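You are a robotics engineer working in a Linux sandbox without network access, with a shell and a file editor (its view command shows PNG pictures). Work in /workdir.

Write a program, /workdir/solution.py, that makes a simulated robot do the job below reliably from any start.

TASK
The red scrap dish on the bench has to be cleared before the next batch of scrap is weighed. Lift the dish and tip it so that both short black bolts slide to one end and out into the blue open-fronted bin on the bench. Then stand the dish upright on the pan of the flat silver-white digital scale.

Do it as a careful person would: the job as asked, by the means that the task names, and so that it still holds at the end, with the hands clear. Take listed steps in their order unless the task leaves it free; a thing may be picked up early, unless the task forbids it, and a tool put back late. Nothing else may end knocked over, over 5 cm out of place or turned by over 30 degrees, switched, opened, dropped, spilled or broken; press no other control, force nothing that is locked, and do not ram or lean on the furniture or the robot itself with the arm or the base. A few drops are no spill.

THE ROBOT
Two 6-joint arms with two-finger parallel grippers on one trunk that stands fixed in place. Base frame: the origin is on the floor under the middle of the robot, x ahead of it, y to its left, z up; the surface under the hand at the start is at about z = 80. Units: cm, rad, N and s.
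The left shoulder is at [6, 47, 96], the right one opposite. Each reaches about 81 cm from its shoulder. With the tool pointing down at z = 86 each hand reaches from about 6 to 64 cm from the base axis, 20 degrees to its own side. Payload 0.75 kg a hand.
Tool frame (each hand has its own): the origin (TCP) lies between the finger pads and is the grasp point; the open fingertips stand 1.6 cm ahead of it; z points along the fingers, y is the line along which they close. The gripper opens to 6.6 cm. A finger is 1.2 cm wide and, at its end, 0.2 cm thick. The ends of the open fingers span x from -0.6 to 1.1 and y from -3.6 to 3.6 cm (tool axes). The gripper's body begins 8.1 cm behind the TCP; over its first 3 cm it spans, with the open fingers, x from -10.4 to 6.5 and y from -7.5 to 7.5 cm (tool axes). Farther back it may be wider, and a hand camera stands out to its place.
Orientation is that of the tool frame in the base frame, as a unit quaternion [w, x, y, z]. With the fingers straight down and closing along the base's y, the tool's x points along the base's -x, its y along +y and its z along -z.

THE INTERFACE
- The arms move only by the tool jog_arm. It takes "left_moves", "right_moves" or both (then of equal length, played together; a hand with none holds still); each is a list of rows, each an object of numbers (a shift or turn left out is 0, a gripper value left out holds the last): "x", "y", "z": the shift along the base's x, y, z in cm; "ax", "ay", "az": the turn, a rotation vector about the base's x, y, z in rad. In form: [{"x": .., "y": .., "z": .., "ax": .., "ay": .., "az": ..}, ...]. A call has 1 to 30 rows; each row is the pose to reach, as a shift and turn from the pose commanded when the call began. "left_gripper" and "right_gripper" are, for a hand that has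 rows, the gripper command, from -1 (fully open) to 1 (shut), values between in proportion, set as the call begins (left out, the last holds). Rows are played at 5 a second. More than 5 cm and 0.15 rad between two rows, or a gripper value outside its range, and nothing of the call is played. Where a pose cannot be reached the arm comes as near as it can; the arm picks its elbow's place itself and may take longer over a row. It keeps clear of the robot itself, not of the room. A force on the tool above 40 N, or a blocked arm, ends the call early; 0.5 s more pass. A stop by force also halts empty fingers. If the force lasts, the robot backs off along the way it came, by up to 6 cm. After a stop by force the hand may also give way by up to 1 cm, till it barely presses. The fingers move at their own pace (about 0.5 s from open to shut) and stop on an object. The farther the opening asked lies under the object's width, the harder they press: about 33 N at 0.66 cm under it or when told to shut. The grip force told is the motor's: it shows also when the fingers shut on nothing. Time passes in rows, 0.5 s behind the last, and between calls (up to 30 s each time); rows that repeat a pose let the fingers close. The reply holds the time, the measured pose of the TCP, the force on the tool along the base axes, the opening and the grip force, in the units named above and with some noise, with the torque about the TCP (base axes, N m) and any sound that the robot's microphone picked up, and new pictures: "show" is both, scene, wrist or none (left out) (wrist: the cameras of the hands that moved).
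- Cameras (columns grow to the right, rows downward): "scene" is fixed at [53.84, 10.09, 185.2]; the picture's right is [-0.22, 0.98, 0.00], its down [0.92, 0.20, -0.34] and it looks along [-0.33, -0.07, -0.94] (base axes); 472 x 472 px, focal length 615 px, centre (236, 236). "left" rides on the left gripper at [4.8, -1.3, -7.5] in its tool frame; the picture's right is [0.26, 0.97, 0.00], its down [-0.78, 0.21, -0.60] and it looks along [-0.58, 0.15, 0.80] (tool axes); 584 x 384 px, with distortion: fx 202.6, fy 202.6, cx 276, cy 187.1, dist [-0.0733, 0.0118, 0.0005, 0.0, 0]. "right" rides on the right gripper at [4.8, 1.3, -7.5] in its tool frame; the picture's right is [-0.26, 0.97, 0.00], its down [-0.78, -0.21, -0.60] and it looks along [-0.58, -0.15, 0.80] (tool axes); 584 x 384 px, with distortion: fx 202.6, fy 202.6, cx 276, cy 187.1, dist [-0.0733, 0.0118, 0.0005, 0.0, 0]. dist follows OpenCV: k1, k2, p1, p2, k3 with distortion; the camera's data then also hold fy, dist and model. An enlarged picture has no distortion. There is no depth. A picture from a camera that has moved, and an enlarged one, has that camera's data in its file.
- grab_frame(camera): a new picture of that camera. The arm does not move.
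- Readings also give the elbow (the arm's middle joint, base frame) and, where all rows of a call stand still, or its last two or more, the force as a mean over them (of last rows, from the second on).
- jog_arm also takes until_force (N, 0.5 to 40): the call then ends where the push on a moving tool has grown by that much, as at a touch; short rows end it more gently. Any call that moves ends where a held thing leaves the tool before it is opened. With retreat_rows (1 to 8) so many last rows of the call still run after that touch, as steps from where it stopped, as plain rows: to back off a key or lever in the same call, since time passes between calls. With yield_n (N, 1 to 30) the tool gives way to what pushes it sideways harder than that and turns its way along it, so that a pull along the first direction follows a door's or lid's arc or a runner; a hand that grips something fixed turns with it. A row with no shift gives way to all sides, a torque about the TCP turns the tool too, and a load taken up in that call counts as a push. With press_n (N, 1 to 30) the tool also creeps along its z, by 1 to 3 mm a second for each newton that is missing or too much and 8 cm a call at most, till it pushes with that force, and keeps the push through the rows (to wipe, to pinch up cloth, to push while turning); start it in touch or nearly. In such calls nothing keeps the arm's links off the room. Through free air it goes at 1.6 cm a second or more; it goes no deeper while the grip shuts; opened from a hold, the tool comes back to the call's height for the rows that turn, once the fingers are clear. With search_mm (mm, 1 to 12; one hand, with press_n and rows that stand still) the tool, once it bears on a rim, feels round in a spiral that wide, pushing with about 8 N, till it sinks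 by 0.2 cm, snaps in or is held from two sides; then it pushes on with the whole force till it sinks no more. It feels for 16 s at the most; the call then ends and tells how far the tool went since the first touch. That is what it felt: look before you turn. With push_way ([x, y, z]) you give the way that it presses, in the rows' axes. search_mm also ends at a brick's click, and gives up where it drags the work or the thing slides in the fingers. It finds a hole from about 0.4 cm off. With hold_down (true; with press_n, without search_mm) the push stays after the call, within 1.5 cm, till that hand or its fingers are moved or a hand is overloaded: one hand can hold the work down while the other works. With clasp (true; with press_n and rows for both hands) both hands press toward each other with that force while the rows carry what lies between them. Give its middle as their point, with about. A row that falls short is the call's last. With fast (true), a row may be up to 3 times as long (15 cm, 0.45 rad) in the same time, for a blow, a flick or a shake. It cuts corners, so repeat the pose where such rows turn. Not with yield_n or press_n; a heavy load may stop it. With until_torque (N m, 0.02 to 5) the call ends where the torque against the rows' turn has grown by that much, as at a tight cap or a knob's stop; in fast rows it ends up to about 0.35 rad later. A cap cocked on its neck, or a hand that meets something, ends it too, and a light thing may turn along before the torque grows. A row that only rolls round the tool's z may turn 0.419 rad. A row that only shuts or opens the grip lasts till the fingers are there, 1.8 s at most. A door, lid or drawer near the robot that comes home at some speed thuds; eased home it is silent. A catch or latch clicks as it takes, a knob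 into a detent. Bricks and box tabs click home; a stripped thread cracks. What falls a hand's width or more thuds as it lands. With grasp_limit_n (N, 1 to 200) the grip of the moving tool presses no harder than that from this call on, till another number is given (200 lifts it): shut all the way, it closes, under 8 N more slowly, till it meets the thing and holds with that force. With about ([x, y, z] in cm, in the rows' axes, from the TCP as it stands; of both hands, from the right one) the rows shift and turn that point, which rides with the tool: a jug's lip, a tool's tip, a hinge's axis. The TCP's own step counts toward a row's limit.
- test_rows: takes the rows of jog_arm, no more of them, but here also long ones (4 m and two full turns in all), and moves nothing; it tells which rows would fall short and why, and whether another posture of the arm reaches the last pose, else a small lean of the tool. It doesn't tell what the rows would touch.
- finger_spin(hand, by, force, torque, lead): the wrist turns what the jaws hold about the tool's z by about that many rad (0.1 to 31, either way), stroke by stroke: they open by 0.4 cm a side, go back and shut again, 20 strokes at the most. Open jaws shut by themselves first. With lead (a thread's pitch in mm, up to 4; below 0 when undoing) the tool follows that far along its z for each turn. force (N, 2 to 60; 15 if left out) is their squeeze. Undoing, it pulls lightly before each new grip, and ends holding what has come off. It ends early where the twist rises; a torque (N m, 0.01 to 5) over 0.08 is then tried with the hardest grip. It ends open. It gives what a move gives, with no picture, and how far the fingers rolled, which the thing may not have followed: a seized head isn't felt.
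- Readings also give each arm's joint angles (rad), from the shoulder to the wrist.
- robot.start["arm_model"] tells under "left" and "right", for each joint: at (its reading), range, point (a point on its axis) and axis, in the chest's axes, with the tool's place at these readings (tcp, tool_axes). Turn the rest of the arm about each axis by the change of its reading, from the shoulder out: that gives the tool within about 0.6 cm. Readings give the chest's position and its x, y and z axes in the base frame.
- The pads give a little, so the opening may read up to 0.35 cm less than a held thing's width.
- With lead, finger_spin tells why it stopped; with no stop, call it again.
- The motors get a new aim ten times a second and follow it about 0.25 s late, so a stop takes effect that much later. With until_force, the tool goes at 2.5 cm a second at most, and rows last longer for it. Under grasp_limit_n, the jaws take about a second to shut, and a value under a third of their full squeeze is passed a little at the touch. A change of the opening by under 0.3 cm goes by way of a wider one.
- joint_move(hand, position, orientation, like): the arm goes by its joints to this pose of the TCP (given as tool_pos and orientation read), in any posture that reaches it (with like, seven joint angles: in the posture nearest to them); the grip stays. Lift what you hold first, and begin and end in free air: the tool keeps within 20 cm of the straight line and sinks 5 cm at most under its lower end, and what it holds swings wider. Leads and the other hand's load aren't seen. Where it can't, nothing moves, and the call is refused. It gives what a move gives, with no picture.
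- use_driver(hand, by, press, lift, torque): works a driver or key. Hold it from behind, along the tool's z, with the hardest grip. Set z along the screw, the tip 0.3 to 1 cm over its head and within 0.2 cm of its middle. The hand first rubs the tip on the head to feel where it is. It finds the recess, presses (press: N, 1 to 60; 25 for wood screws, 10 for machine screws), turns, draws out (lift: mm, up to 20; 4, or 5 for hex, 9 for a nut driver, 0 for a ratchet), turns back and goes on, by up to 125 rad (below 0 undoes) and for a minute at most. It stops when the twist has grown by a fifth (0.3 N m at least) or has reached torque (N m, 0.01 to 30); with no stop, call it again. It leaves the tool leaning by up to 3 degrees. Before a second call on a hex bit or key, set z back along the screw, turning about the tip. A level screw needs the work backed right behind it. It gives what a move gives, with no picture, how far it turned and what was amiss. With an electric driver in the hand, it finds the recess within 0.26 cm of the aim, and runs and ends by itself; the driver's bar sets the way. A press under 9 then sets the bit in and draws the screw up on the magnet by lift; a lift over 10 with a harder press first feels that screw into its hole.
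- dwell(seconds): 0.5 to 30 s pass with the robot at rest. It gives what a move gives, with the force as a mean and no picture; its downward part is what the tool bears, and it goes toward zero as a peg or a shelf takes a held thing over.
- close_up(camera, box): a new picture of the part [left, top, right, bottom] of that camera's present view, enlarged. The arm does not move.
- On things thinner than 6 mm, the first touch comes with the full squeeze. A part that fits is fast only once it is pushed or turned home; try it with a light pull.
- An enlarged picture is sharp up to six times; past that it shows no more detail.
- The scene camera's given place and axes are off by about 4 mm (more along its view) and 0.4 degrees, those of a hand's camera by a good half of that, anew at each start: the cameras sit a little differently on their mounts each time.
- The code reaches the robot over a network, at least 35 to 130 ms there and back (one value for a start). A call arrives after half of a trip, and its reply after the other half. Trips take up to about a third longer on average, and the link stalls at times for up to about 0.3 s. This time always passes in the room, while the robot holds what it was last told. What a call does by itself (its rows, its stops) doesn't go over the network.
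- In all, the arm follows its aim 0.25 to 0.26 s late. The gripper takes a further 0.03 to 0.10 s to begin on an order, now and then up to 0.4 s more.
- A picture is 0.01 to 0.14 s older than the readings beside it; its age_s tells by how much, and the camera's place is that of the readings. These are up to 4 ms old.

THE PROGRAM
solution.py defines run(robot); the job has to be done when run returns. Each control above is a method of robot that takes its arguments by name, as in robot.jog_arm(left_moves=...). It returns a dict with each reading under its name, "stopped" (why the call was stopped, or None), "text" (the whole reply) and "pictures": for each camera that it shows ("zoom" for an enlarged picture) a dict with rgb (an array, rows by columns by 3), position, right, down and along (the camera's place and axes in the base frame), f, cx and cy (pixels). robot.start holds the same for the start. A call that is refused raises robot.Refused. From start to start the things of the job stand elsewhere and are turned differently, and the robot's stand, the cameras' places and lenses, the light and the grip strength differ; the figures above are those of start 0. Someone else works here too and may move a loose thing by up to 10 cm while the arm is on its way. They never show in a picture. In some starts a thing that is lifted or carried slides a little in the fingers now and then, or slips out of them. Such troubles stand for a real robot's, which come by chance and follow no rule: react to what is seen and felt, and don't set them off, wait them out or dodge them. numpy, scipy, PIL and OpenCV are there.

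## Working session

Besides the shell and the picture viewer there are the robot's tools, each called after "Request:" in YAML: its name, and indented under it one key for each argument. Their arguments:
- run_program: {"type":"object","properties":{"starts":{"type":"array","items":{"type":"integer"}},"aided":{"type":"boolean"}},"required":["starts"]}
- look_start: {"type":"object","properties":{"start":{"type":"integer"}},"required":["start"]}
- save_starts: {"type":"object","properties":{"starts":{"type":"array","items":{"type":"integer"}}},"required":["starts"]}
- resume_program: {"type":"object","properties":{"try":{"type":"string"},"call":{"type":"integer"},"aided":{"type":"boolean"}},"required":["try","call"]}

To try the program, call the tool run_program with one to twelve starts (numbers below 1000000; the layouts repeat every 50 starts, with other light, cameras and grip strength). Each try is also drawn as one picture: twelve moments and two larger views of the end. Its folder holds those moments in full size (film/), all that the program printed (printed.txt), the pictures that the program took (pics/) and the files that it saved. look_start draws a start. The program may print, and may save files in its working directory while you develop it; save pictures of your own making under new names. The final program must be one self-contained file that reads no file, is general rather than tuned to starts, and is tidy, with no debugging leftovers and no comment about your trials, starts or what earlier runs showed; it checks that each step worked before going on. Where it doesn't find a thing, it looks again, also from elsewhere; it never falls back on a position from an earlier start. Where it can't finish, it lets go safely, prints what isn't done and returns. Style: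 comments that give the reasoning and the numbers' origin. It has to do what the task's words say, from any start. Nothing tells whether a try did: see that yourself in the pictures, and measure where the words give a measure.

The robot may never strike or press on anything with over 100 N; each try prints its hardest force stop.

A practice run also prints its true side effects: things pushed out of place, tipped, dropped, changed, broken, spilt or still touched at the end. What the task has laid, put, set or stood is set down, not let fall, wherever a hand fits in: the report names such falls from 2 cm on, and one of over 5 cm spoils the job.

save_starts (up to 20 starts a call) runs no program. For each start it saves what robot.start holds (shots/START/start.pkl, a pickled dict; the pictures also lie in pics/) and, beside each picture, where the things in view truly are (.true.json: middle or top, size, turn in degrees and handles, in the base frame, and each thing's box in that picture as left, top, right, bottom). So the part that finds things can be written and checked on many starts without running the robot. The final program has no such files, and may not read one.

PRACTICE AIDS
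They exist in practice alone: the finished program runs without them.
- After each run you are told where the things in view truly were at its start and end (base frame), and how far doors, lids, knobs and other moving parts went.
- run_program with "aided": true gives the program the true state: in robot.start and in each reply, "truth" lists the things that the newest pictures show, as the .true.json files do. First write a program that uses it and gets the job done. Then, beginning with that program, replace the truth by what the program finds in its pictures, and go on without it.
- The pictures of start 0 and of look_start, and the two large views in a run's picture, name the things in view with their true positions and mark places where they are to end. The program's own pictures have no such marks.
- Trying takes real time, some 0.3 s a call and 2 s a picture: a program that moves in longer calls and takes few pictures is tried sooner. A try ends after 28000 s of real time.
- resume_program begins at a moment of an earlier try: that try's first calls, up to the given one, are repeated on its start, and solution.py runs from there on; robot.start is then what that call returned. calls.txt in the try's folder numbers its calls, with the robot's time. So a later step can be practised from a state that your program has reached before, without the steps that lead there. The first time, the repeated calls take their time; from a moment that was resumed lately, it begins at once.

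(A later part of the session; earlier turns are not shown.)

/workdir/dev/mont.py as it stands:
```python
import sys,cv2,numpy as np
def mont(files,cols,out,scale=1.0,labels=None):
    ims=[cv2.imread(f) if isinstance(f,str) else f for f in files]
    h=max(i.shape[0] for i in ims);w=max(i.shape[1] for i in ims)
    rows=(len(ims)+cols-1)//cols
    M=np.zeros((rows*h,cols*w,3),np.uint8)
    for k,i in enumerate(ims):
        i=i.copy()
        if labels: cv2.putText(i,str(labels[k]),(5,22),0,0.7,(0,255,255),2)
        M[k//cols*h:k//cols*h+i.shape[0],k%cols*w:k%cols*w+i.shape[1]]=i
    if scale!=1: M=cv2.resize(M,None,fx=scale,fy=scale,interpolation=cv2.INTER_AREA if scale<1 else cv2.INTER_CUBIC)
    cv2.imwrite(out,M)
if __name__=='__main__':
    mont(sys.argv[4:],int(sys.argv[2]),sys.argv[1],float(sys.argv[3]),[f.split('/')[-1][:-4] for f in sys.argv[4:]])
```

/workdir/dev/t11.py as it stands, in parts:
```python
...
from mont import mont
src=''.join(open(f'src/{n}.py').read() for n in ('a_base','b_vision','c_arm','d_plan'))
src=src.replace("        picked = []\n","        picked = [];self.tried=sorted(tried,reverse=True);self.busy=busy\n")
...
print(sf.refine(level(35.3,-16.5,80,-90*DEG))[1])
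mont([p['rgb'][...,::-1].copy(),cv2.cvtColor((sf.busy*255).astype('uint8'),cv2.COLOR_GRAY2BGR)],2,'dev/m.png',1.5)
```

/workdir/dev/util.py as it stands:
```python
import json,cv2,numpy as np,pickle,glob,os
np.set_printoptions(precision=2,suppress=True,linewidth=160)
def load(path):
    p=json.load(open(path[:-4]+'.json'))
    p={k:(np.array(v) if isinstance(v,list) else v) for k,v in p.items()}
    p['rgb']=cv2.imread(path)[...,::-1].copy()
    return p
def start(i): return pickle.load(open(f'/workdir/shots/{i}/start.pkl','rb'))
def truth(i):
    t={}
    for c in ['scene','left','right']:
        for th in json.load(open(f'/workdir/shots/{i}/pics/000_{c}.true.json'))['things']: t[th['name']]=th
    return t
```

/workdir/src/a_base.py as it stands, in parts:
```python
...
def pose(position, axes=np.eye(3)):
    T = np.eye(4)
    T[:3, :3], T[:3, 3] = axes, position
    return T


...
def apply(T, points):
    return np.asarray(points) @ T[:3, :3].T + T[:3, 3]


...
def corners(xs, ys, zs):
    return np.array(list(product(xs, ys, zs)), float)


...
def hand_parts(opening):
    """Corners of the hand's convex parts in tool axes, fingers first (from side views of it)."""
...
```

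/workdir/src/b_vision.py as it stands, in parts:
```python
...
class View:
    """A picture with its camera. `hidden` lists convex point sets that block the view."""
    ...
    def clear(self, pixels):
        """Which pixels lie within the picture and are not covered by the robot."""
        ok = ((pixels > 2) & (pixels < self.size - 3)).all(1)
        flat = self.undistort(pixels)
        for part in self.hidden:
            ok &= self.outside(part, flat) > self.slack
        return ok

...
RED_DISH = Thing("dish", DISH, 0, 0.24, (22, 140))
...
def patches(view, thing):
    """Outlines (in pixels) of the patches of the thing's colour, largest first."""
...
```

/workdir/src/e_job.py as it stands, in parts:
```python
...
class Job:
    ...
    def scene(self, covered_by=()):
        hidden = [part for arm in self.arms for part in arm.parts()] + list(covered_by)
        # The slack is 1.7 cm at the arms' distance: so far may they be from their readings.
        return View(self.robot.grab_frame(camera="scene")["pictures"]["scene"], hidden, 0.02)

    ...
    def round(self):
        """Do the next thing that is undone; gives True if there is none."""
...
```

```bash
cd /workdir && cut -c1-190 runs/009_start0/log.txt | sed 's/ bin\[[^]]*\]y[-0-9]*t0 scale\[[^]]*\]y-90t0//'
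```

```text
> round
    1 l 5 t 1.6 [17.29, 23.86, 112.15] F [6.8, -10.0, 8.0] w 6.6 0.0  
    2 r 8 t 4.0 [16.95, -23.9, 112.6] F [5.5, 11.3, 8.8] w 6.59 0.0  
    3 grab_frame scene dish[35.0, 5.0, 81.5]y-90t0 b[[35.0, 6.5, 81.6], [35.0, 3.5, 81.6]]
  = find_standing dish [34.4, 5.5, 80.0]y90t0 1.00 0.2s
  = find_standing bin [32.5, 24.9, 79.8]y-104t0 1.00 0.4s
  = search [35.0, -16.5, 80.0]y-90t0 0.96 4.4s
    4 close_up scene dish[35.0, 5.0, 81.5]y-90t0 b[[35.0, 6.5, 81.6], [35.0, 3.5, 81.6]]
  = bolts_in_dish [[34.3, 3.9, 81.6], [34.3, 6.9, 81.6]] 0.2s
    5 close_up scene dish[35.0, 5.0, 81.5]y-90t0 b[[35.0, 6.5, 81.6], [35.0, 3.5, 81.6]]
  = bolts_in_bin [[36.9, 19.1, 81.0], [40.0, 28.0, 81.0]] 0.2s
  = grasp_for_pouring [0.0, 3.8, 2.6] lean 30 roll 0 twist 0 4.5s
> take left
    6 l 14 t 17.8 [30.36, 5.96, 90.63] F [-13.0, 27.9, -2.9] w 2.42 0.1  
    7 grab_frame left dish[35.0, 5.0, 81.5]y-90t0 b[[35.0, 6.5, 81.6], [35.0, 3.5, 81.6]]
  = track dish [34.7, 3.7, 79.9]y87t3 1.00 0.1s
    8 l 3 t 19.2 [30.79, 4.13, 87.49] F [3.3, -4.3, 4.5] w 2.42 0.0  
    9 grab_frame left dish[35.0, 5.0, 81.5]y-90t0 b[[35.0, 6.5, 81.6], [35.0, 3.5, 81.6]]
  = track dish [34.8, 3.7, 79.9]y87t5 0.94 0.1s
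    10 l 2 t 20.4 [30.38, 4.29, 84.95] F [5.8, -14.2, 2.6] w 2.42 0.1  
    11 grab_frame left dish[35.0, 5.0, 81.5]y-90t0 b[[35.0, 6.5, 81.6], [35.0, 3.5, 81.6]]
  = track dish [34.7, 3.8, 79.9]y87t4 0.88 0.1s
    12 l 6 t 22.4 [30.46, 4.18, 83.04] F [1.8, -4.4, 4.8] w 2.42 0.1  
    13 l 2 t 23.8 [30.23, 4.51, 82.03] F [-6.9, 14.7, -2.3] w 2.42 0.0 stopped in row 2 (left hand): the force on the tool changed by as much as was asked; the commanded pose now lies on the
!!! the left arm stopped: stopped in row 2 (left hand): the force on the tool changed by as much as was asked; the commanded pose now lies on the row's line, as far along as the tool got
> round
    14 l 6 t 25.7 [30.25, 4.53, 88.67] F [-1.6, 2.7, -8.1] w 2.42 0.2  
    15 l 15 t 29.4 [17.58, 23.2, 112.83] F [6.1, -11.2, 9.8] w 2.42 0.1  
    16 grab_frame scene dish[35.0, 5.0, 81.5]y-90t0 b[[35.0, 6.5, 81.6], [35.0, 3.5, 81.6]]
  = find_standing dish [34.4, 5.5, 80.0]y90t0 1.00 0.2s
  = find_standing bin [32.5, 24.9, 79.8]y-104t0 1.00 0.4s
  = search [35.0, -16.5, 80.0]y-90t0 0.96 4.6s
    17 close_up scene dish[35.0, 5.0, 81.5]y-90t0 b[[35.0, 6.5, 81.6], [35.0, 3.5, 81.6]]
  = bolts_in_dish [[34.3, 3.9, 81.6], [34.3, 6.9, 81.6]] 0.2s
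    18 close_up scene dish[35.0, 5.0, 81.5]y-90t0 b[[35.0, 6.5, 81.6], [35.0, 3.5, 81.6]]
  = bolts_in_bin [[37.0, 19.1, 81.0], [40.0, 22.8, 81.0], [40.1, 28.0, 81.0]] 0.2s
  = grasp_for_pouring [0.0, 3.8, 2.6] lean 30 roll 0 twist 0 4.5s
> take left
    19 l 14 t 43.4 [30.81, 5.44, 91.54] F [-13.2, 28.1, -4.0] w 2.42 0.2  
    20 grab_frame left dish[35.0, 5.0, 81.5]y-90t0 b[[35.0, 6.5, 81.6], [35.0, 3.5, 81.6]]
  = track dish [34.7, 3.8, 79.9]y87t2 0.94 0.1s
    21 l 4 t 45.0 [30.93, 4.05, 87.46] F [2.4, -5.9, 5.5] w 2.42 0.0  
    22 grab_frame left dish[35.0, 5.0, 81.5]y-90t0 b[[35.0, 6.5, 81.6], [35.0, 3.5, 81.6]]
  = track dish [34.7, 3.8, 79.9]y87t4 0.94 0.1s
    23 l 2 t 46.2 [30.47, 4.71, 83.74] F [12.3, -26.6, -3.7] w 2.42 0.1  
    24 grab_frame left dish[35.0, 5.0, 81.5]y-90t0 b[[35.0, 6.5, 81.6], [35.0, 3.5, 81.6]]
  = track dish [34.7, 3.8, 79.9]y86t5 0.93 0.1s
    25 l 2 t 47.4 [30.42, 4.25, 85.26] F [12.5, -28.1, -2.9] w 2.42 0.1  
    26 grab_frame left dish[35.0, 5.0, 81.5]y-90t0 b[[35.0, 6.5, 81.6], [35.0, 3.5, 81.6]]
  = track dish [34.8, 3.7, 79.9]y86t5 0.91 0.1s
    27 l 6 t 49.4 [30.62, 3.9, 84.17] F [4.3, -9.4, 4.7] w 2.42 0.1  
    28 l 4 t 50.8 [30.43, 4.28, 82.59] F [-3.8, 7.3, 3.0] w 2.42 0.1  
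    29 l 1 t 51.6 [30.44, 4.46, 82.16] F [-9.6, 20.9, 2.2] w 2.42 0.0  
    30 grab_frame left dish[35.0, 5.0, 81.5]y-90t0 b[[35.0, 6.5, 81.6], [35.0, 3.5, 81.6]]
  = track dish [34.7, 3.8, 79.9]y86t6 0.84 0.1s
    31 l 5 t 53.7 [30.51, 4.4, 82.14] F [-10.1, 23.8, 2.5] w 0.17 33.4  
    32 l 5 t 55.3 [30.2, 4.86, 84.03] F [-0.6, 1.4, -10.1] w 0.17 32.9  
    33 grab_frame left dish[34.3, 5.3, 83.4]y-91t2 b[[34.4, 6.8, 83.6], [34.5, 3.8, 83.5]]
  = track dish [34.0, 4.4, 81.7]y84t5 1.00 0.1s
  = check_hold [0.1, 3.6, 2.7] lean 29 roll 4 twist 0 0.1s
> pour left
    34 grab_frame scene dish[34.3, 5.3, 83.4]y-91t2 b[[34.4, 6.8, 83.6], [34.5, 3.8, 83.5]]
  = track bin [32.4, 24.9, 79.7]y-104t0 1.00 0.1s
    35 l 12 t 59.4 [28.85, 19.54, 94.15] F [8.6, -15.0, -2.2] w 0.17 33.0  
    36 grab_frame left dish[32.6, 19.3, 93.0]y-104t7 b[[33.1, 20.7, 93.2], [32.4, 17.8, 93.1]]
  = track dish [32.1, 18.4, 91.5]y72t4 1.00 0.1s
  = check_hold [0.2, 3.7, 2.4] lean 28 roll 1 twist 0 0.1s
    37 grab_frame scene dish[32.6, 19.3, 93.0]y-104t7 b[[33.1, 20.7, 93.2], [32.5, 17.8, 93.1]]
  = track bin [32.4, 24.9, 79.8]y-104t0 0.97 0.1s
    38 l 16 t 63.6 [30.29, 22.43, 96.64] F [2.1, -1.8, 4.0] w 0.17 32.9  
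    39 grab_frame scene dish[33.7, 20.3, 96.5]y-94t70 b[[36.2, 20.3, 92.9], [36.2, 19.4, 95.2]]
  = track bin [32.4, 25.0, 79.8]y-104t0 1.00 0.1s
  = track dish [32.5, 19.5, 95.8]y84t69 1.00 0.1s
    40 l 25 t 69.5 [31.48, 26.39, 94.55] F [-11.2, 0.8, 5.6] w 0.17 32.9  ['heard: thud']
    41 l 5 t 71.2 [31.53, 26.39, 94.55] F [-9.8, -1.0, 5.3] w 0.17 33.3  
    42 l 8 t 73.4 [30.1, 22.47, 95.45] F [0.9, 1.1, -9.2] w 0.17 32.9  
    43 l 11 t 76.2 [29.07, 19.87, 95.12] F [-7.9, 14.4, -2.8] w 0.17 33.3  
    44 grab_frame left dish[32.9, 19.5, 94.1]y-105t5 b[[35.4, 20.2, 81.2], [36.0, 23.0, 81.7]]
  = track dish [32.4, 18.6, 92.6]y71t2 1.00 0.1s
  = check_hold [0.1, 3.7, 2.4] lean 28 roll 2 twist -0 0.1s
> put_on_bench left
  = grasp_for_weighing [-1.5, 3.8, 2.6] lean 30 roll 0 twist 0 0.1s
    45 l 12 t 79.7 [28.91, 3.85, 87.4] F [2.5, -5.6, 5.6] w 0.17 33.2  
> lower left
    46 l 1 t 80.6 [28.91, 3.84, 86.87] F [3.2, -6.0, 5.2] w 0.17 33.2  
    47 l 1 t 81.4 [28.91, 3.86, 86.48] F [3.5, -5.4, 5.5] w 0.17 32.8  
    48 l 1 t 82.2 [28.92, 3.85, 86.1] F [0.1, 0.4, 4.8] w 0.17 32.9  
    49 l 1 t 83.1 [28.89, 3.83, 85.68] F [2.9, -6.7, 4.3] w 0.17 32.8  
    50 l 1 t 83.9 [28.91, 3.82, 85.38] F [3.3, -4.8, 5.3] w 0.17 32.6  
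    51 l 1 t 84.7 [28.83, 3.84, 84.98] F [3.4, -5.5, 4.1] w 0.17 32.6  
    52 l 1 t 85.5 [28.84, 3.83, 84.48] F [0.1, 2.1, 3.6] w 0.17 32.6  
    53 l 1 t 86.3 [28.83, 3.86, 83.99] F [2.6, -6.0, 4.3] w 0.17 33.4  
    54 l 1 t 87.1 [28.82, 3.83, 83.64] F [2.1, -2.5, 4.9] w 0.17 33.0  
    55 l 1 t 88.2 [28.82, 3.81, 83.26] F [3.6, -5.4, 4.1] w 0.17 32.9  
    56 l 1 t 89.0 [28.81, 3.83, 82.87] F [3.2, -5.3, 4.7] w 0.17 32.9  
    57 l 1 t 89.8 [28.78, 3.92, 82.51] F [-5.2, 10.7, 4.3] w 0.17 33.0  
    58 l 1 t 90.6 [28.83, 3.77, 82.33] F [0.6, 0.1, 6.2] w 0.17 33.2  
    59 l 1 t 91.4 [28.86, 3.73, 82.17] F [-0.2, 0.1, 9.3] w 0.2 33.2  
    60 l 1 t 92.2 [28.89, 3.7, 82.04] F [4.8, -10.3, 12.2] w 0.2 33.4  
    61 l 1 t 93.0 [28.89, 3.71, 82.05] F [-1.7, 5.0, 5.9] w 0.2 32.6  
    62 l 5 t 94.8 [28.85, 3.77, 81.9] F [0.3, 0.4, 3.6] w 2.39 0.0  
> round
    63 l 6 t 96.7 [28.6, 4.22, 87.25] F [-1.1, 3.8, -7.8] w 2.39 0.1  
    64 l 14 t 100.1 [17.65, 23.06, 112.91] F [3.7, -12.4, 9.8] w 2.39 0.0  
    65 grab_frame scene dish[33.0, 4.5, 81.5]y-86t0 b[[35.4, 20.2, 81.2], [36.0, 23.0, 81.7]]
  = find_standing dish [32.4, 5.1, 80.0]y93t0 1.00 0.1s
  = find_standing bin [32.5, 24.9, 79.8]y-104t0 1.00 0.4s
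  = search [35.1, -16.5, 80.0]y-90t0 0.96 4.7s
    66 close_up scene dish[33.0, 4.5, 81.5]y-86t0 b[[35.4, 20.2, 81.2], [36.0, 23.0, 81.7]]
  = bolts_in_dish [] 0.2s
    67 close_up scene dish[33.0, 4.5, 81.5]y-86t0 b[[35.4, 20.2, 81.2], [36.0, 23.0, 81.7]]
  = bolts_in_bin [[35.7, 19.8, 81.0], [35.7, 19.8, 81.0], [35.4, 23.4, 81.0], [39.2, 19.3, 81.0], [40.1, 22.9, 81.0], [40.0, 28.1, 81.0]] 0.3s
  = grasp_for_weighing [-1.5, 3.8, 2.6] lean 30 roll 0 twist 0 0.1s
> take right
    68 r 14 t 109.8 [28.2, 2.78, 90.71] F [-9.3, -14.9, 0.1] w 2.36 0.1  
    69 grab_frame right dish[33.0, 4.5, 81.5]y-86t0 b[[35.4, 20.2, 81.2], [36.0, 23.0, 81.7]]
  = track dish [32.6, 3.8, 79.6]y86t4 1.00 0.1s
    70 r 3 t 111.2 [29.22, 2.89, 87.85] F [1.7, 2.2, 6.7] w 2.36 0.1  
    71 grab_frame right dish[33.0, 4.5, 81.5]y-86t0 b[[35.4, 20.2, 81.2], [36.0, 23.0, 81.7]]
  = track dish [32.8, 3.9, 79.6]y86t6 1.00 0.1s
    72 r 2 t 112.4 [29.48, 2.43, 85.91] F [1.6, 3.3, 5.0] w 2.36 0.1  
    73 grab_frame right dish[33.0, 4.5, 81.5]y-86t0 b[[35.4, 20.2, 81.2], [36.0, 23.0, 81.7]]
  = track dish [33.1, 3.9, 79.6]y86t6 1.00 0.1s
    74 r 7 t 114.6 [29.49, 2.41, 82.48] F [1.4, 3.0, 5.9] w 2.36 0.0  
    75 grab_frame right dish[33.0, 4.5, 81.5]y-86t0 b[[35.4, 20.2, 81.2], [36.0, 23.0, 81.7]]
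  = track dish [33.4, 3.8, 79.6]y86t6 1.00 0.1s
    76 r 5 t 116.7 [29.52, 2.44, 82.46] F [1.2, 3.0, 6.9] w 0.24 33.0  
    77 r 5 t 118.3 [29.08, 1.7, 83.86] F [-1.2, -1.4, -9.6] w 0.24 32.7  
    78 grab_frame right dish[32.4, 3.8, 82.7]y-86t3 b[[35.4, 20.2, 81.2], [36.0, 23.0, 81.7]]
  = track dish [32.7, 2.9, 80.9]y86t9 1.00 0.1s
  = check_hold [-1.6, 3.9, 2.3] lean 31 roll -1 twist 1 0.1s
> put_on_scale right
    79 grab_frame scene dish[32.5, 3.8, 82.7]y-86t3 b[[35.4, 20.2, 81.2], [36.0, 23.0, 81.7]]
  = scale_moved False 0.2s
    80 r 12 t 121.8 [32.61, -18.27, 87.33] F [11.5, 8.5, -7.7] w 0.24 33.1  
    81 grab_frame right dish[35.9, -16.0, 86.5]y-82t5 b[[35.4, 20.2, 81.2], [36.0, 23.0, 81.7]]
  = track dish [36.5, -16.8, 84.8]y89t2 1.00 0.1s
  = check_hold [-1.6, 3.9, 2.4] lean 31 roll -0 twist 1 0.1s
    82 grab_frame scene dish[35.9, -16.0, 86.5]y-82t5 b[[35.4, 20.2, 81.2], [36.0, 23.0, 81.7]]
  = scale_moved False 0.2s
> lower right
    83 r 1 t 123.1 [32.5, -18.35, 87.21] F [10.3, 6.8, -2.6] w 0.24 32.7  
    84 r 1 t 123.9 [32.58, -18.31, 87.2] F [7.8, 6.4, 0.9] w 0.24 33.0  
    85 r 1 t 124.7 [32.72, -18.27, 87.21] F [4.7, 3.4, 5.0] w 0.24 32.8  
    86 r 1 t 125.5 [32.72, -18.22, 87.12] F [2.8, 1.2, 6.9] w 0.24 32.8  
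    87 r 1 t 126.3 [32.78, -18.19, 86.76] F [2.9, 0.8, 6.7] w 0.24 33.2  
    88 r 1 t 127.1 [32.72, -18.25, 86.29] F [0.4, 0.0, 6.6] w 0.24 33.7  
    89 r 1 t 128.0 [32.7, -18.24, 85.88] F [1.7, 2.8, 6.1] w 0.24 33.5  
    90 r 1 t 128.8 [32.75, -18.2, 85.49] F [2.5, 0.6, 6.0] w 0.24 33.0  
    91 r 1 t 129.6 [32.7, -18.22, 85.09] F [2.1, 1.5, 6.9] w 0.24 33.3  
    92 r 1 t 130.4 [32.75, -18.22, 84.59] F [1.2, 1.3, 5.3] w 0.24 33.0  
    93 r 1 t 131.2 [32.75, -18.19, 84.45] F [1.5, 0.8, 8.0] w 0.24 33.0  
    94 r 1 t 132.0 [32.84, -18.1, 84.24] F [1.9, 0.8, 11.8] w 0.24 33.0  
    95 r 1 t 132.8 [32.78, -18.18, 84.25] F [0.1, 0.9, 1.8] w 0.24 33.4  
    96 r 5 t 134.6 [32.75, -18.34, 84.17] F [0.3, 0.9, 2.8] w 2.4 0.1  
> round
    97 r 6 t 136.5 [32.4, -18.6, 90.74] F [0.0, -0.1, -10.3] w 2.4 0.0  
    98 r 14 t 140.0 [16.94, -23.88, 111.79] F [1.3, 0.7, -8.0] w 2.4 0.0  
    99 grab_frame scene dish[36.0, -15.9, 83.3]y-82t0 b[[35.4, 20.2, 81.2], [36.0, 23.0, 81.7]]
  = find_standing dish [35.0, -15.8, 80.0]y98t0 1.00 0.1s
  = find_standing bin [32.5, 24.9, 79.8]y-104t0 1.00 0.4s
  = search [35.0, -16.5, 80.0]y-90t0 0.95 4.5s
  = track dish [35.3, -15.4, 81.7]y98t0 1.00 0.1s
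    100 close_up scene dish[36.0, -15.9, 83.3]y-82t0 b[[35.4, 20.2, 81.2], [36.0, 23.0, 81.7]]
  = bolts_in_dish [] 0.2s
    101 close_up scene dish[36.0, -15.9, 83.3]y-82t0 b[[35.4, 20.2, 81.2], [36.0, 23.0, 81.7]]
  = bolts_in_bin [[35.7, 19.8, 81.0], [35.7, 19.8, 81.0], [35.4, 23.4, 81.0], [39.2, 19.3, 81.0], [40.1, 23.3, 81.0], [40.1, 28.1, 81.0]] 0.2s
END dish[36.0, -15.9, 83.3]y-82t0 b[[35.4, 20.2, 81.2], [36.0, 23.0, 81.7]]
```

View /workdir/runs/009_start0/film.png

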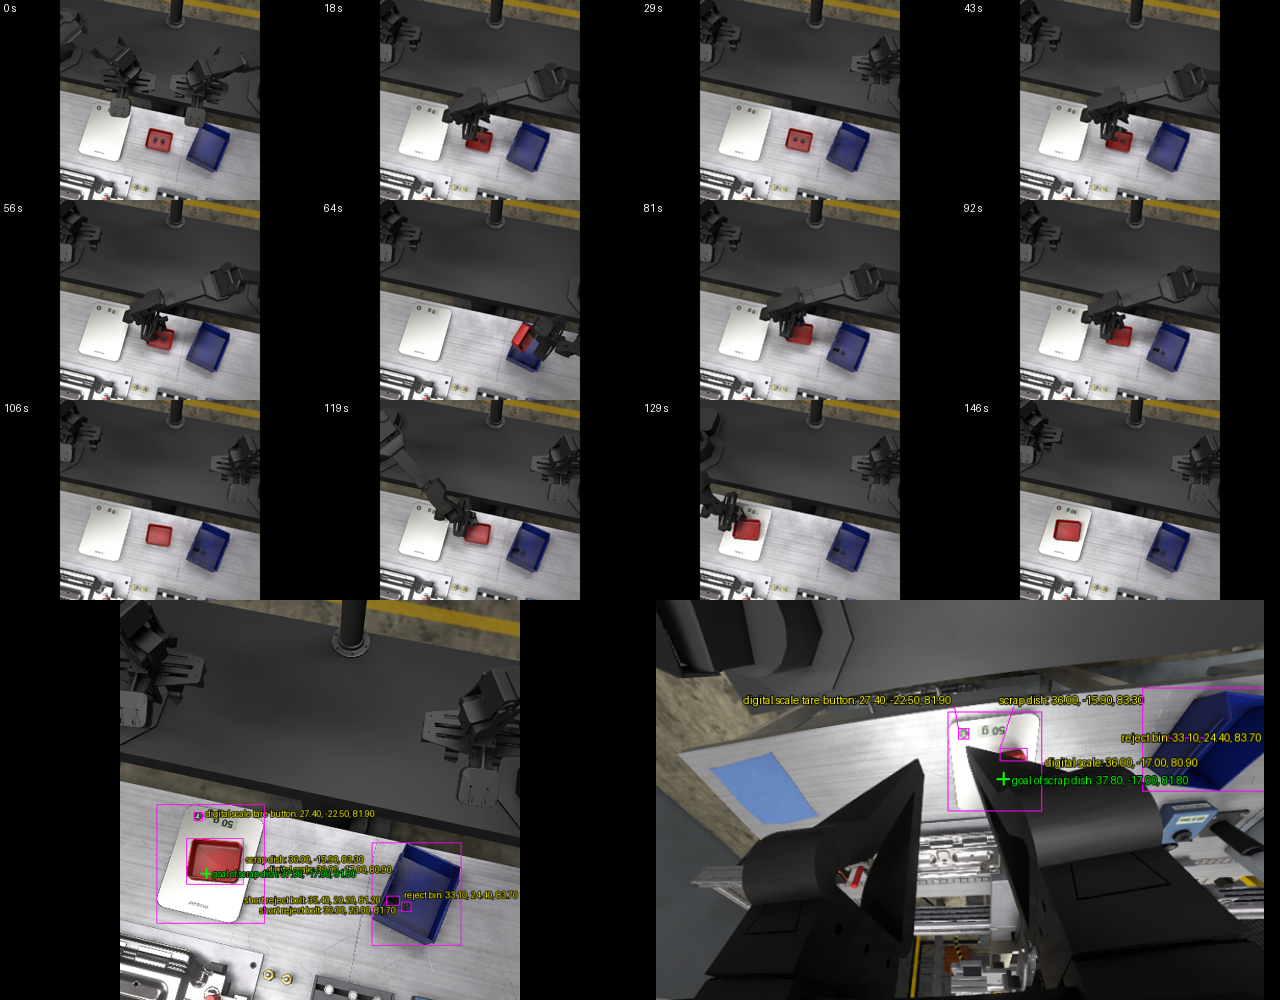

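```bash
cd /workdir && cat > dev/lg.sh <<'EOF'
#!/bin/bash
# lg.sh RUN [from] [to] : compact log
sed -n "${2:-1},${3:-999}p" /workdir/runs/$1/log.txt | sed -E 's/grab_frame //; s/close_up scene.*/zoom/; s/; the commanded pose.*//; s/ 0\.[0-9]s$//' | awk '{ if (match($0,/bin\[[^]]*\]y[-0-9]*t[0-9]* scale\[[^]]*\]y[-0-9]*t[0-9]*/)) { s=substr($0,RSTART,RLENGTH); if (s==last) $0=substr($0,1,RSTART-1) substr($0,RSTART+RLENGTH); last=s } ; if (match($0,/ b\[.*\]$/)) { s=substr($0,RSTART,RLENGTH); if (s==lb) $0=substr($0,1,RSTART-1); lb=s }; print }' | sed -E 's/, /,/g; s/^ +/ /' | cut -c1-${W:-170}
EOF
chmod +x dev/lg.sh; dev/lg.sh 009_start1 1 105; head -30 runs/009_start0/calls.txt | cut -c1-250
```

```text
> round
 1 l 5 t 1.6 [17.12,23.93,112.01] F [6.0,-9.2,8.1] w 6.59 0.1  
 2 r 7 t 3.6 [17.19,-23.76,112.24] F [5.2,9.7,8.6] w 6.6 0.2  
 3 scene dish[35.0,0.0,81.5]y-90t0 bin[31.8,31.8,83.7]y87t0 scale[36.0,-22.0,80.9]y-90t0 b[[35.0,1.5,81.6],[35.0,-1.5,81.6]]
 = find_standing dish [35.3,0.1,80.0]y90t0 1.00
 = find_standing bin [32.1,32.2,80.1]y87t0 1.00
 = search [36.2,-22.2,80.0]y-89t0 0.95 2.8s
 4 zoom
 = bolts_in_dish [[35.4,-1.9,81.6],[35.4,1.3,81.6]]
 5 zoom
 = bolts_in_bin [[35.9,27.0,81.3]]
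 = grasp_for_pouring [1.5,3.8,2.6] lean -30 roll -0 twist 0 3.3s
> take left
 6 l 14 t 14.6 [30.93,2.13,90.58] F [-7.9,11.6,1.0] w 2.45 0.1  
 7 left dish[35.0,0.0,81.5]y-90t0 
 = track dish [35.0,-0.3,79.9]y88t2 0.96
 8 l 3 t 15.9 [31.49,1.12,87.52] F [2.1,-1.9,6.0] w 2.45 0.0  
 9 left dish[35.0,0.0,81.5]y-90t0 
 = track dish [35.0,-0.2,80.0]y88t2 1.00
 10 l 2 t 17.0 [30.94,1.4,85.82] F [1.6,-2.3,6.3] w 2.45 0.0  
 11 left dish[35.0,0.0,81.5]y-90t0 
 = track dish [34.9,-0.2,79.9]y88t3 0.97
 12 l 8 t 19.3 [30.8,1.44,82.24] F [1.6,-1.6,5.8] w 2.45 0.0  
 13 left dish[35.0,0.0,81.5]y-90t0 
 = track dish [34.8,-0.1,80.0]y88t2 0.96
 14 l 5 t 21.2 [30.82,1.45,82.21] F [-0.5,3.2,5.0] w 0.22 24.4  
 15 l 5 t 22.8 [30.46,2.15,83.91] F [-1.2,-0.2,-9.3] w 0.22 23.8  
 16 left dish[34.3,0.7,83.1]y-90t2  b[[34.4,2.2,83.2],[34.4,-0.8,83.2]]
 = track dish [33.4,0.8,82.5]y99t20 0.67
 = check_hold [2.1,2.5,1.4] lean -46 roll 14 twist 2
> pour left
 17 scene dish[34.3,0.7,83.1]y-90t2 
 = track bin [32.1,32.2,80.2]y87t0 1.00
 18 l 30 t 30.2 [32.29,22.26,92.39] F [9.4,-10.8,-1.1] w 0.22 24.2  
 19 l 10 t 32.7 [29.6,24.04,92.31] F [6.0,-13.6,-4.0] w 0.22 23.7  
 20 left dish[27.2,27.4,91.9]y65t20  b[[23.9,25.7,90.4],[24.5,27.4,90.8]]
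 = track dish [27.8,27.2,90.4]y-114t10 0.81
 = check_hold [1.8,3.1,2.2] lean -37 roll 7 twist 1
 21 scene dish[27.2,27.4,91.9]y65t20 
 = track bin [32.2,32.2,80.1]y87t0 1.00
 22 l 16 t 36.8 [30.89,26.98,96.81] F [11.6,-7.2,-2.0] w 0.22 24.1  
 23 scene dish[27.6,28.4,94.5]y63t55  b[[26.3,29.5,92.4],[25.6,30.6,91.0]]
 = track bin [32.2,32.2,80.1]y87t0 1.00
 = track dish [27.9,26.9,93.9]y-118t61 0.00
 24 l 24 t 42.3 [32.75,33.14,96.15] F [-9.1,-2.9,2.2] w 0.22 24.3  ['heard: thud']
 25 l 5 t 43.9 [32.86,33.18,96.16] F [-4.8,-2.6,2.5] w 0.22 24.3  
 26 l 8 t 46.1 [30.46,27.2,96.43] F [2.8,-0.1,-7.2] w 0.22 23.8  
 27 l 11 t 48.9 [29.61,24.23,93.08] F [-3.7,11.8,-0.3] w 0.22 24.0  
 28 left dish[27.3,27.6,92.6]y64t19  b[[25.2,27.7,81.2],[29.9,36.2,81.2]]
 = track dish [27.8,27.4,91.1]y-115t8 0.80
 = check_hold [1.8,3.0,2.2] lean -37 roll 7 twist 1
> put_on_bench left
 = grasp_for_weighing [-1.5,3.8,2.6] lean 30 roll 0 twist 0
 29 l 30 t 55.9 [32.15,3.87,91.87] F [14.1,-12.1,-3.6] w 0.22 24.4  
 30 l 5 t 57.5 [32.19,1.99,86.32] F [1.5,-1.7,5.5] w 0.22 24.6  
> lower left
 31 l 1 t 58.2 [32.15,2.01,85.83] F [1.8,-0.5,4.8] w 0.22 23.5  
 32 l 1 t 59.0 [32.14,2.03,85.42] F [2.6,-1.5,4.6] w 0.22 23.6  
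 33 l 1 t 59.8 [32.11,2.03,84.96] F [0.8,-0.1,4.4] w 0.22 24.1  
 34 l 1 t 60.5 [32.08,2.05,84.66] F [1.9,-2.3,5.1] w 0.22 23.7  
 35 l 1 t 61.3 [32.08,2.05,84.25] F [1.0,-1.7,5.8] w 0.22 23.4  
 36 l 1 t 62.1 [32.11,2.01,83.81] F [1.5,-3.4,5.9] w 0.22 23.8  
 37 l 1 t 62.8 [32.07,2.04,83.57] F [2.9,-1.1,5.6] w 0.22 24.2  
 38 l 1 t 63.6 [32.07,2.01,83.27] F [-0.7,1.9,7.7] w 0.21 24.2  
 39 l 1 t 64.4 [32.12,1.93,83.05] F [-1.1,0.3,8.5] w 0.25 23.7  
 40 l 1 t 65.1 [32.06,1.88,82.62] F [-2.0,1.2,9.3] w 0.28 24.2  
 41 l 1 t 65.9 [32.1,1.84,82.31] F [-1.4,1.5,8.8] w 0.28 23.9  
 42 l 1 t 66.7 [32.14,1.76,82.23] F [-1.0,1.3,10.4] w 0.27 23.9  
 43 l 1 t 67.5 [32.13,1.81,82.14] F [-2.9,-0.5,4.3] w 0.29 24.4  
 44 l 5 t 69.6 [32.13,1.79,82.16] F [0.8,-1.4,0.5] w 2.38 0.1  
> round
 45 l 6 t 71.4 [31.8,2.4,87.6] F [-0.8,-0.4,-9.1] w 2.4 0.1  
 46 l 15 t 75.0 [17.3,23.58,111.98] F [5.1,-8.6,3.9] w 2.4 0.0  
 47 scene dish[35.8,0.8,81.5]y-93t0 
 = find_standing dish [36.1,0.9,80.0]y87t0 1.00
 = find_standing bin [32.1,32.2,80.1]y87t0 1.00
 = search [36.2,-22.2,80.0]y-89t0 0.95 2.8s
 48 zoom
 = bolts_in_dish []
 49 zoom
 = bolts_in_bin [[25.6,27.8,81.3],[35.9,27.0,81.3],[30.6,36.4,81.3]]
 = grasp_for_weighing [-1.5,3.8,2.6] lean 30 roll 0 twist 0
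> take right
 50 r 15 t 83.1 [31.59,-1.03,90.8] F [-8.5,-11.6,0.4] w 2.44 0.0  
 51 right dish[35.8,0.8,81.5]y-93t0 
 = track dish [35.5,0.3,79.5]y84t2 1.00
 52 r 3 t 84.4 [32.0,-0.48,87.49] F [1.3,2.2,5.9] w 2.44 0.0  
 53 right dish[36.9,8.0,81.5]y-88t0 
 = track dish [36.9,7.2,79.4]y89t2 1.00
!!! the dish has been moved
> round
 54 r 6 t 86.4 [31.94,-0.67,92.84] F [0.3,1.0,-9.6] w 2.44 0.1  
 55 r 15 t 90.0 [17.11,-23.59,112.29] F [5.3,9.4,4.7] w 2.44 0.1  
 56 scene dish[36.9,8.0,81.5]y-88t0 
 = find_standing dish [37.3,8.1,80.0]y91t0 1.00
 = find_standing bin [32.1,32.2,80.1]y87t0 1.00
 = search [36.3,-22.2,80.0]y-90t0 0.95 2.9s
 57 zoom
 = bolts_in_dish []
 58 zoom
 = bolts_in_bin [[25.6,27.8,81.3],[35.9,27.0,81.3],[30.6,36.4,81.3]]
 = grasp_for_weighing [-1.5,3.8,2.6] lean 30 roll 0 twist 0
> take right
 59 r 15 t 97.9 [32.95,5.8,90.68] F [-11.2,-15.4,1.2] w 2.44 0.1  
 60 right dish[36.9,8.0,81.5]y-88t0 
1 1.6 s jog_arm
2 4.0 s jog_arm
3 4.1 s grab_frame
4 9.2 s close_up
5 9.6 s close_up
6 17.8 s jog_arm
7 17.9 s grab_frame
8 19.2 s jog_arm
9 19.3 s grab_frame
10 20.4 s jog_arm
11 20.5 s grab_frame
12 22.4 s jog_arm
13 23.8 s jog_arm
14 25.7 s jog_arm
15 29.4 s jog_arm
16 29.5 s grab_frame
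17 34.8 s close_up
18 35.1 s close_up
19 43.4 s jog_arm
20 43.5 s grab_frame
21 45.0 s jog_arm
22 45.1 s grab_frame
23 46.2 s jog_arm
24 46.3 s grab_frame
25 47.4 s jog_arm
26 47.5 s grab_frame
27 49.4 s jog_arm
28 50.8 s jog_arm
29 51.6 s jog_arm
30 51.8 s grab_frame
```

```bash
cd /workdir && ls runs/009_start1/pics/*left.png runs/009_start1/pics/*right.png | xargs -n1 basename | tr '\n' ' '; cat runs/009_start1/pics/016_left.json; cat > dev/t12.py <<'EOF'
import sys,time;sys.path.insert(0,'dev')
from util import *
from mont import mont
exec(''.join(open(f'src/{n}.py').read() for n in ('a_base','b_vision','c_arm','d_plan')))
ims=[];lab=[]
def tool_of(v,side):
    s=1 if side=='left' else -1
    C=pose([4.8,-1.3*s,-7.5],Rotation.from_matrix(np.c_[[.26*s,.97,0],[-.78,.21*s,-.6],[-.58,.15*s,.8]]).as_matrix())
    return v.T@inv(C)
for f,op in [(a.split(':')[0],float(a.split(':')[1])) for a in sys.argv[1:]]:
    p=load(f);v=View(p);T=tool_of(v,'left' if 'left' in f else 'right')
    v=View(p,[apply(T,q) for q in hand_parts(op)[:4]],0.03)
    im=p['rgb'][...,::-1].copy()
    yy,xx=np.mgrid[0:384:4,0:584:4];px=np.c_[xx.ravel(),yy.ravel()];ok=v.clear(px)
    for q in px[~ok]: im[q[1],q[0]]=(255,255,0)
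    for o in patches(v,RED_DISH):
        ok=v.clear(o)
        for q,k in zip(o.astype(int),ok): im[q[1],q[0]]=(0,255,0) if k else (0,255,255)
    ims.append(im);lab.append(f[5:])
mont(ims,2,'dev/m.png',1.1,lab)
EOF
python3 dev/t12.py runs/009_start1/pics/{013_left.png:2.4,016_left.png:0.2,020_left.png:0.2,028_left.png:0.2}
```

```text
000_left.png 000_right.png 008_left.png 010_left.png 012_left.png 014_left.png 018_left.png 023_left.png 033_left.png 061_right.png 063_right.png 072_right.png 074_right.png 076_right.png 078_right.png 082_right.png 085_right.png cat: runs/009_start1/pics/016_left.json: No such file or directory
Traceback (most recent call last):
  File "/workdir/dev/t12.py", line 11, in <module>
    p=load(f);v=View(p);T=tool_of(v,'left' if 'left' in f else 'right')
  File "/workdir/dev/util.py", line 4, in load
    p=json.load(open(path[:-4]+'.json'))
                ~~~~^^^^^^^^^^^^^^^^^^^
FileNotFoundError: [Errno 2] No such file or directory: 'runs/009_start1/pics/013_left.json'
```

```bash
cd /workdir && python3 dev/t12.py runs/009_start1/pics/{014_left.png:2.4,018_left.png:0.2,023_left.png:0.2,033_left.png:0.2}; cat runs/009_start1/pics/018_left.json
```

```text
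{"position": [31.63, 1.47, 92.9], "right": [-0.9773, -0.1773, 0.1156], "down": [-0.1599, 0.9763, 0.1459], "along": [-0.1388, 0.1241, -0.9825], "f": 202.6, "cx": 276.0, "cy": 187.1, "fy": 202.6, "dist": [-0.0733, 0.0118, 0.0005, 0.0, 0], "model": "radial", "age_s": 0.088}
```

View /workdir/dev/m.png

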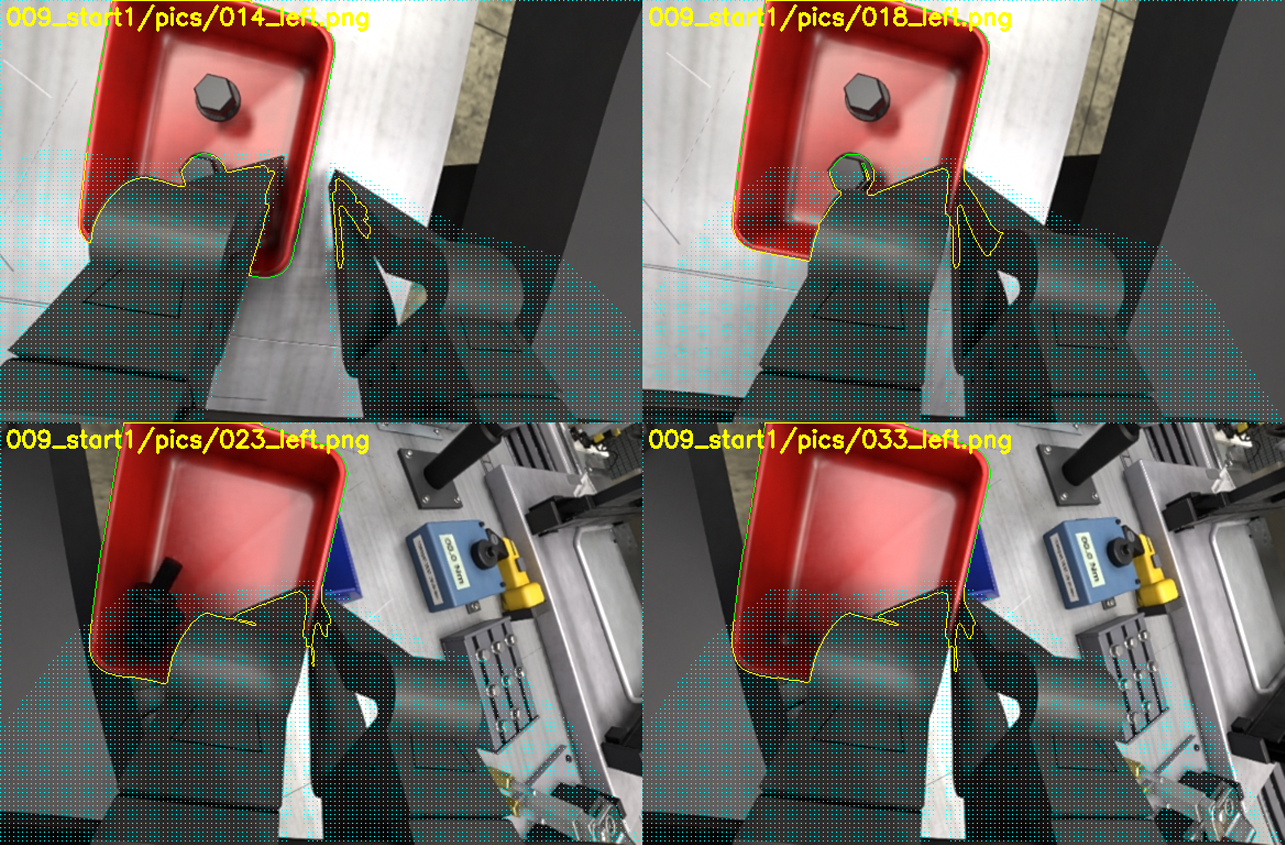

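```bash
cd /workdir && cat > dev/t13.py <<'EOF'
import sys,time;sys.path.insert(0,'dev')
from util import *
from mont import mont
exec(''.join(open(f'src/{n}.py').read() for n in ('a_base','b_vision','c_arm','d_plan')))
from scipy.optimize import minimize
def tool_of(v,side):
    s=1 if side=='left' else -1
    C=pose([4.8,-1.3*s,-7.5],Rotation.from_matrix(np.c_[[.26*s,.97,0],[-.78,.21*s,-.6],[-.58,.15*s,.8]]).as_matrix())
    return v.T@inv(C)
def fingers(op,P):
    parts=[]
    for side in (-1,1):
        sec=lambda xs,ys,z:corners(xs,side*(op/2+np.array(ys)),(z,))
        waist=sec((-P[0],P[0]),(P[1],P[2]),-3.6)
        parts.append(np.vstack([sec((-.6,.6),(0,.2),1.6),waist]))
        parts.append(np.vstack([waist,sec((-P[3],P[3]),(P[4],P[5]),-5),sec((-P[6],P[6]),(P[4],P[7]),-8.1)]))
    return parts
P=[float(x) for x in sys.argv[1].split(',')]
ims=[];lab=[]
for f,op in [('runs/009_start1/pics/014_left.png',2.45),('runs/009_start1/pics/018_left.png',.22),('runs/009_start1/pics/078_right.png',2.44),('runs/009_start1/pics/085_right.png',.22),('runs/005_start0/pics/008_left.png',.18),('runs/005_start0/pics/006_left.png',2.58)]:
    p=load(f);v=View(p);T=tool_of(v,'left' if 'left' in f else 'right')
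    v=View(p,[apply(T,q) for q in fingers(op,P)],0.0)
    im=(255*(p['rgb'][...,::-1]/255)**.7).astype('uint8').copy()
    yy,xx=np.mgrid[0:384,0:584];px=np.c_[xx.ravel(),yy.ravel()];ok=v.clear(px).reshape(384,584)
    cv2.drawContours(im,cv2.findContours((~ok).astype('uint8'),cv2.RETR_LIST,cv2.CHAIN_APPROX_NONE)[0],-1,(0,255,0),1)
    ims.append(im);lab.append(f[5:])
mont(ims,2,'dev/m.png',1.0,lab)
EOF
python3 dev/t13.py 1.6,0.2,2.1,2.1,0.5,2.6,1.9,2.6
```

```text
(no output)
```

View /workdir/dev/m.png

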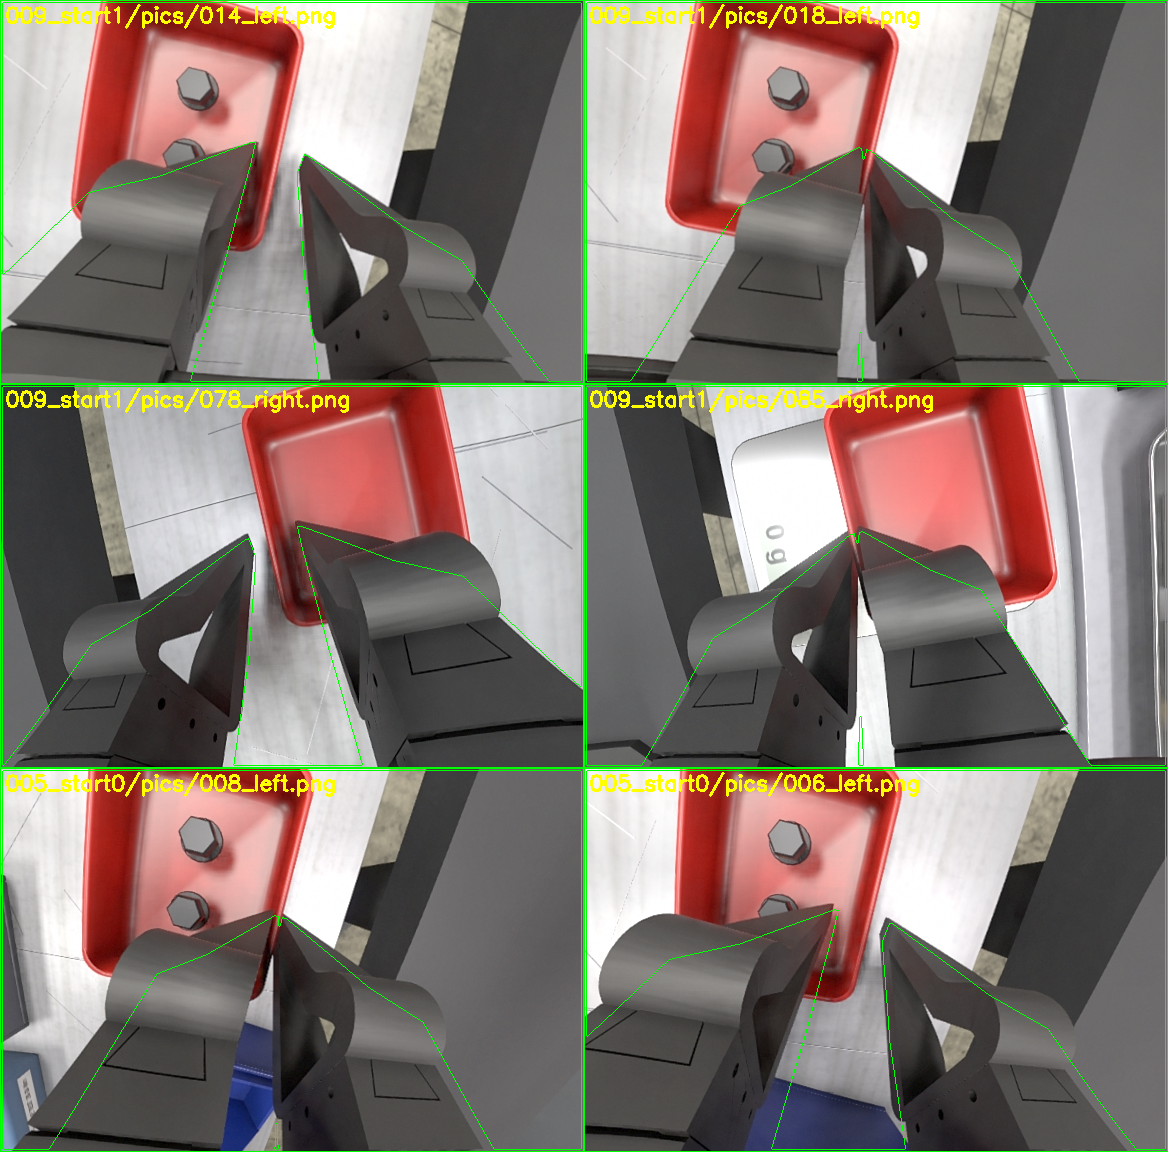

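```bash
cd /workdir && python3 - <<'EOF'
import cv2,numpy as np
for f,pts in [('runs/009_start1/pics/018_left.png',[(300,200),(305,215),(295,195),(288,220),(110,215),(120,150),(270,180),(250,100),(200,210)]),('runs/009_start1/pics/014_left.png',[(315,185),(310,200),(240,220),(235,170),(85,200)])]:
    im=cv2.GaussianBlur(cv2.imread(f)[...,::-1].astype('f'),(0,0),.7)
    print([(im[y,x].round().astype(int).tolist(),round(float((im[y,x,0]-im[y,x,1:].max())/(im[y,x,0]+15)),2)) for x,y in pts])
EOF
```

```text
[([48, 22, 20], 0.42), ([42, 19, 17], 0.4), ([49, 22, 21], 0.43), ([28, 21, 20], 0.17), ([134, 15, 9], 0.8), ([117, 14, 11], 0.78), ([60, 49, 47], 0.14), ([241, 170, 161], 0.28), ([91, 89, 85], 0.02)]
[([51, 31, 30], 0.31), ([46, 39, 38], 0.13), ([64, 29, 28], 0.44), ([67, 54, 51], 0.15), ([116, 62, 59], 0.41)]
```

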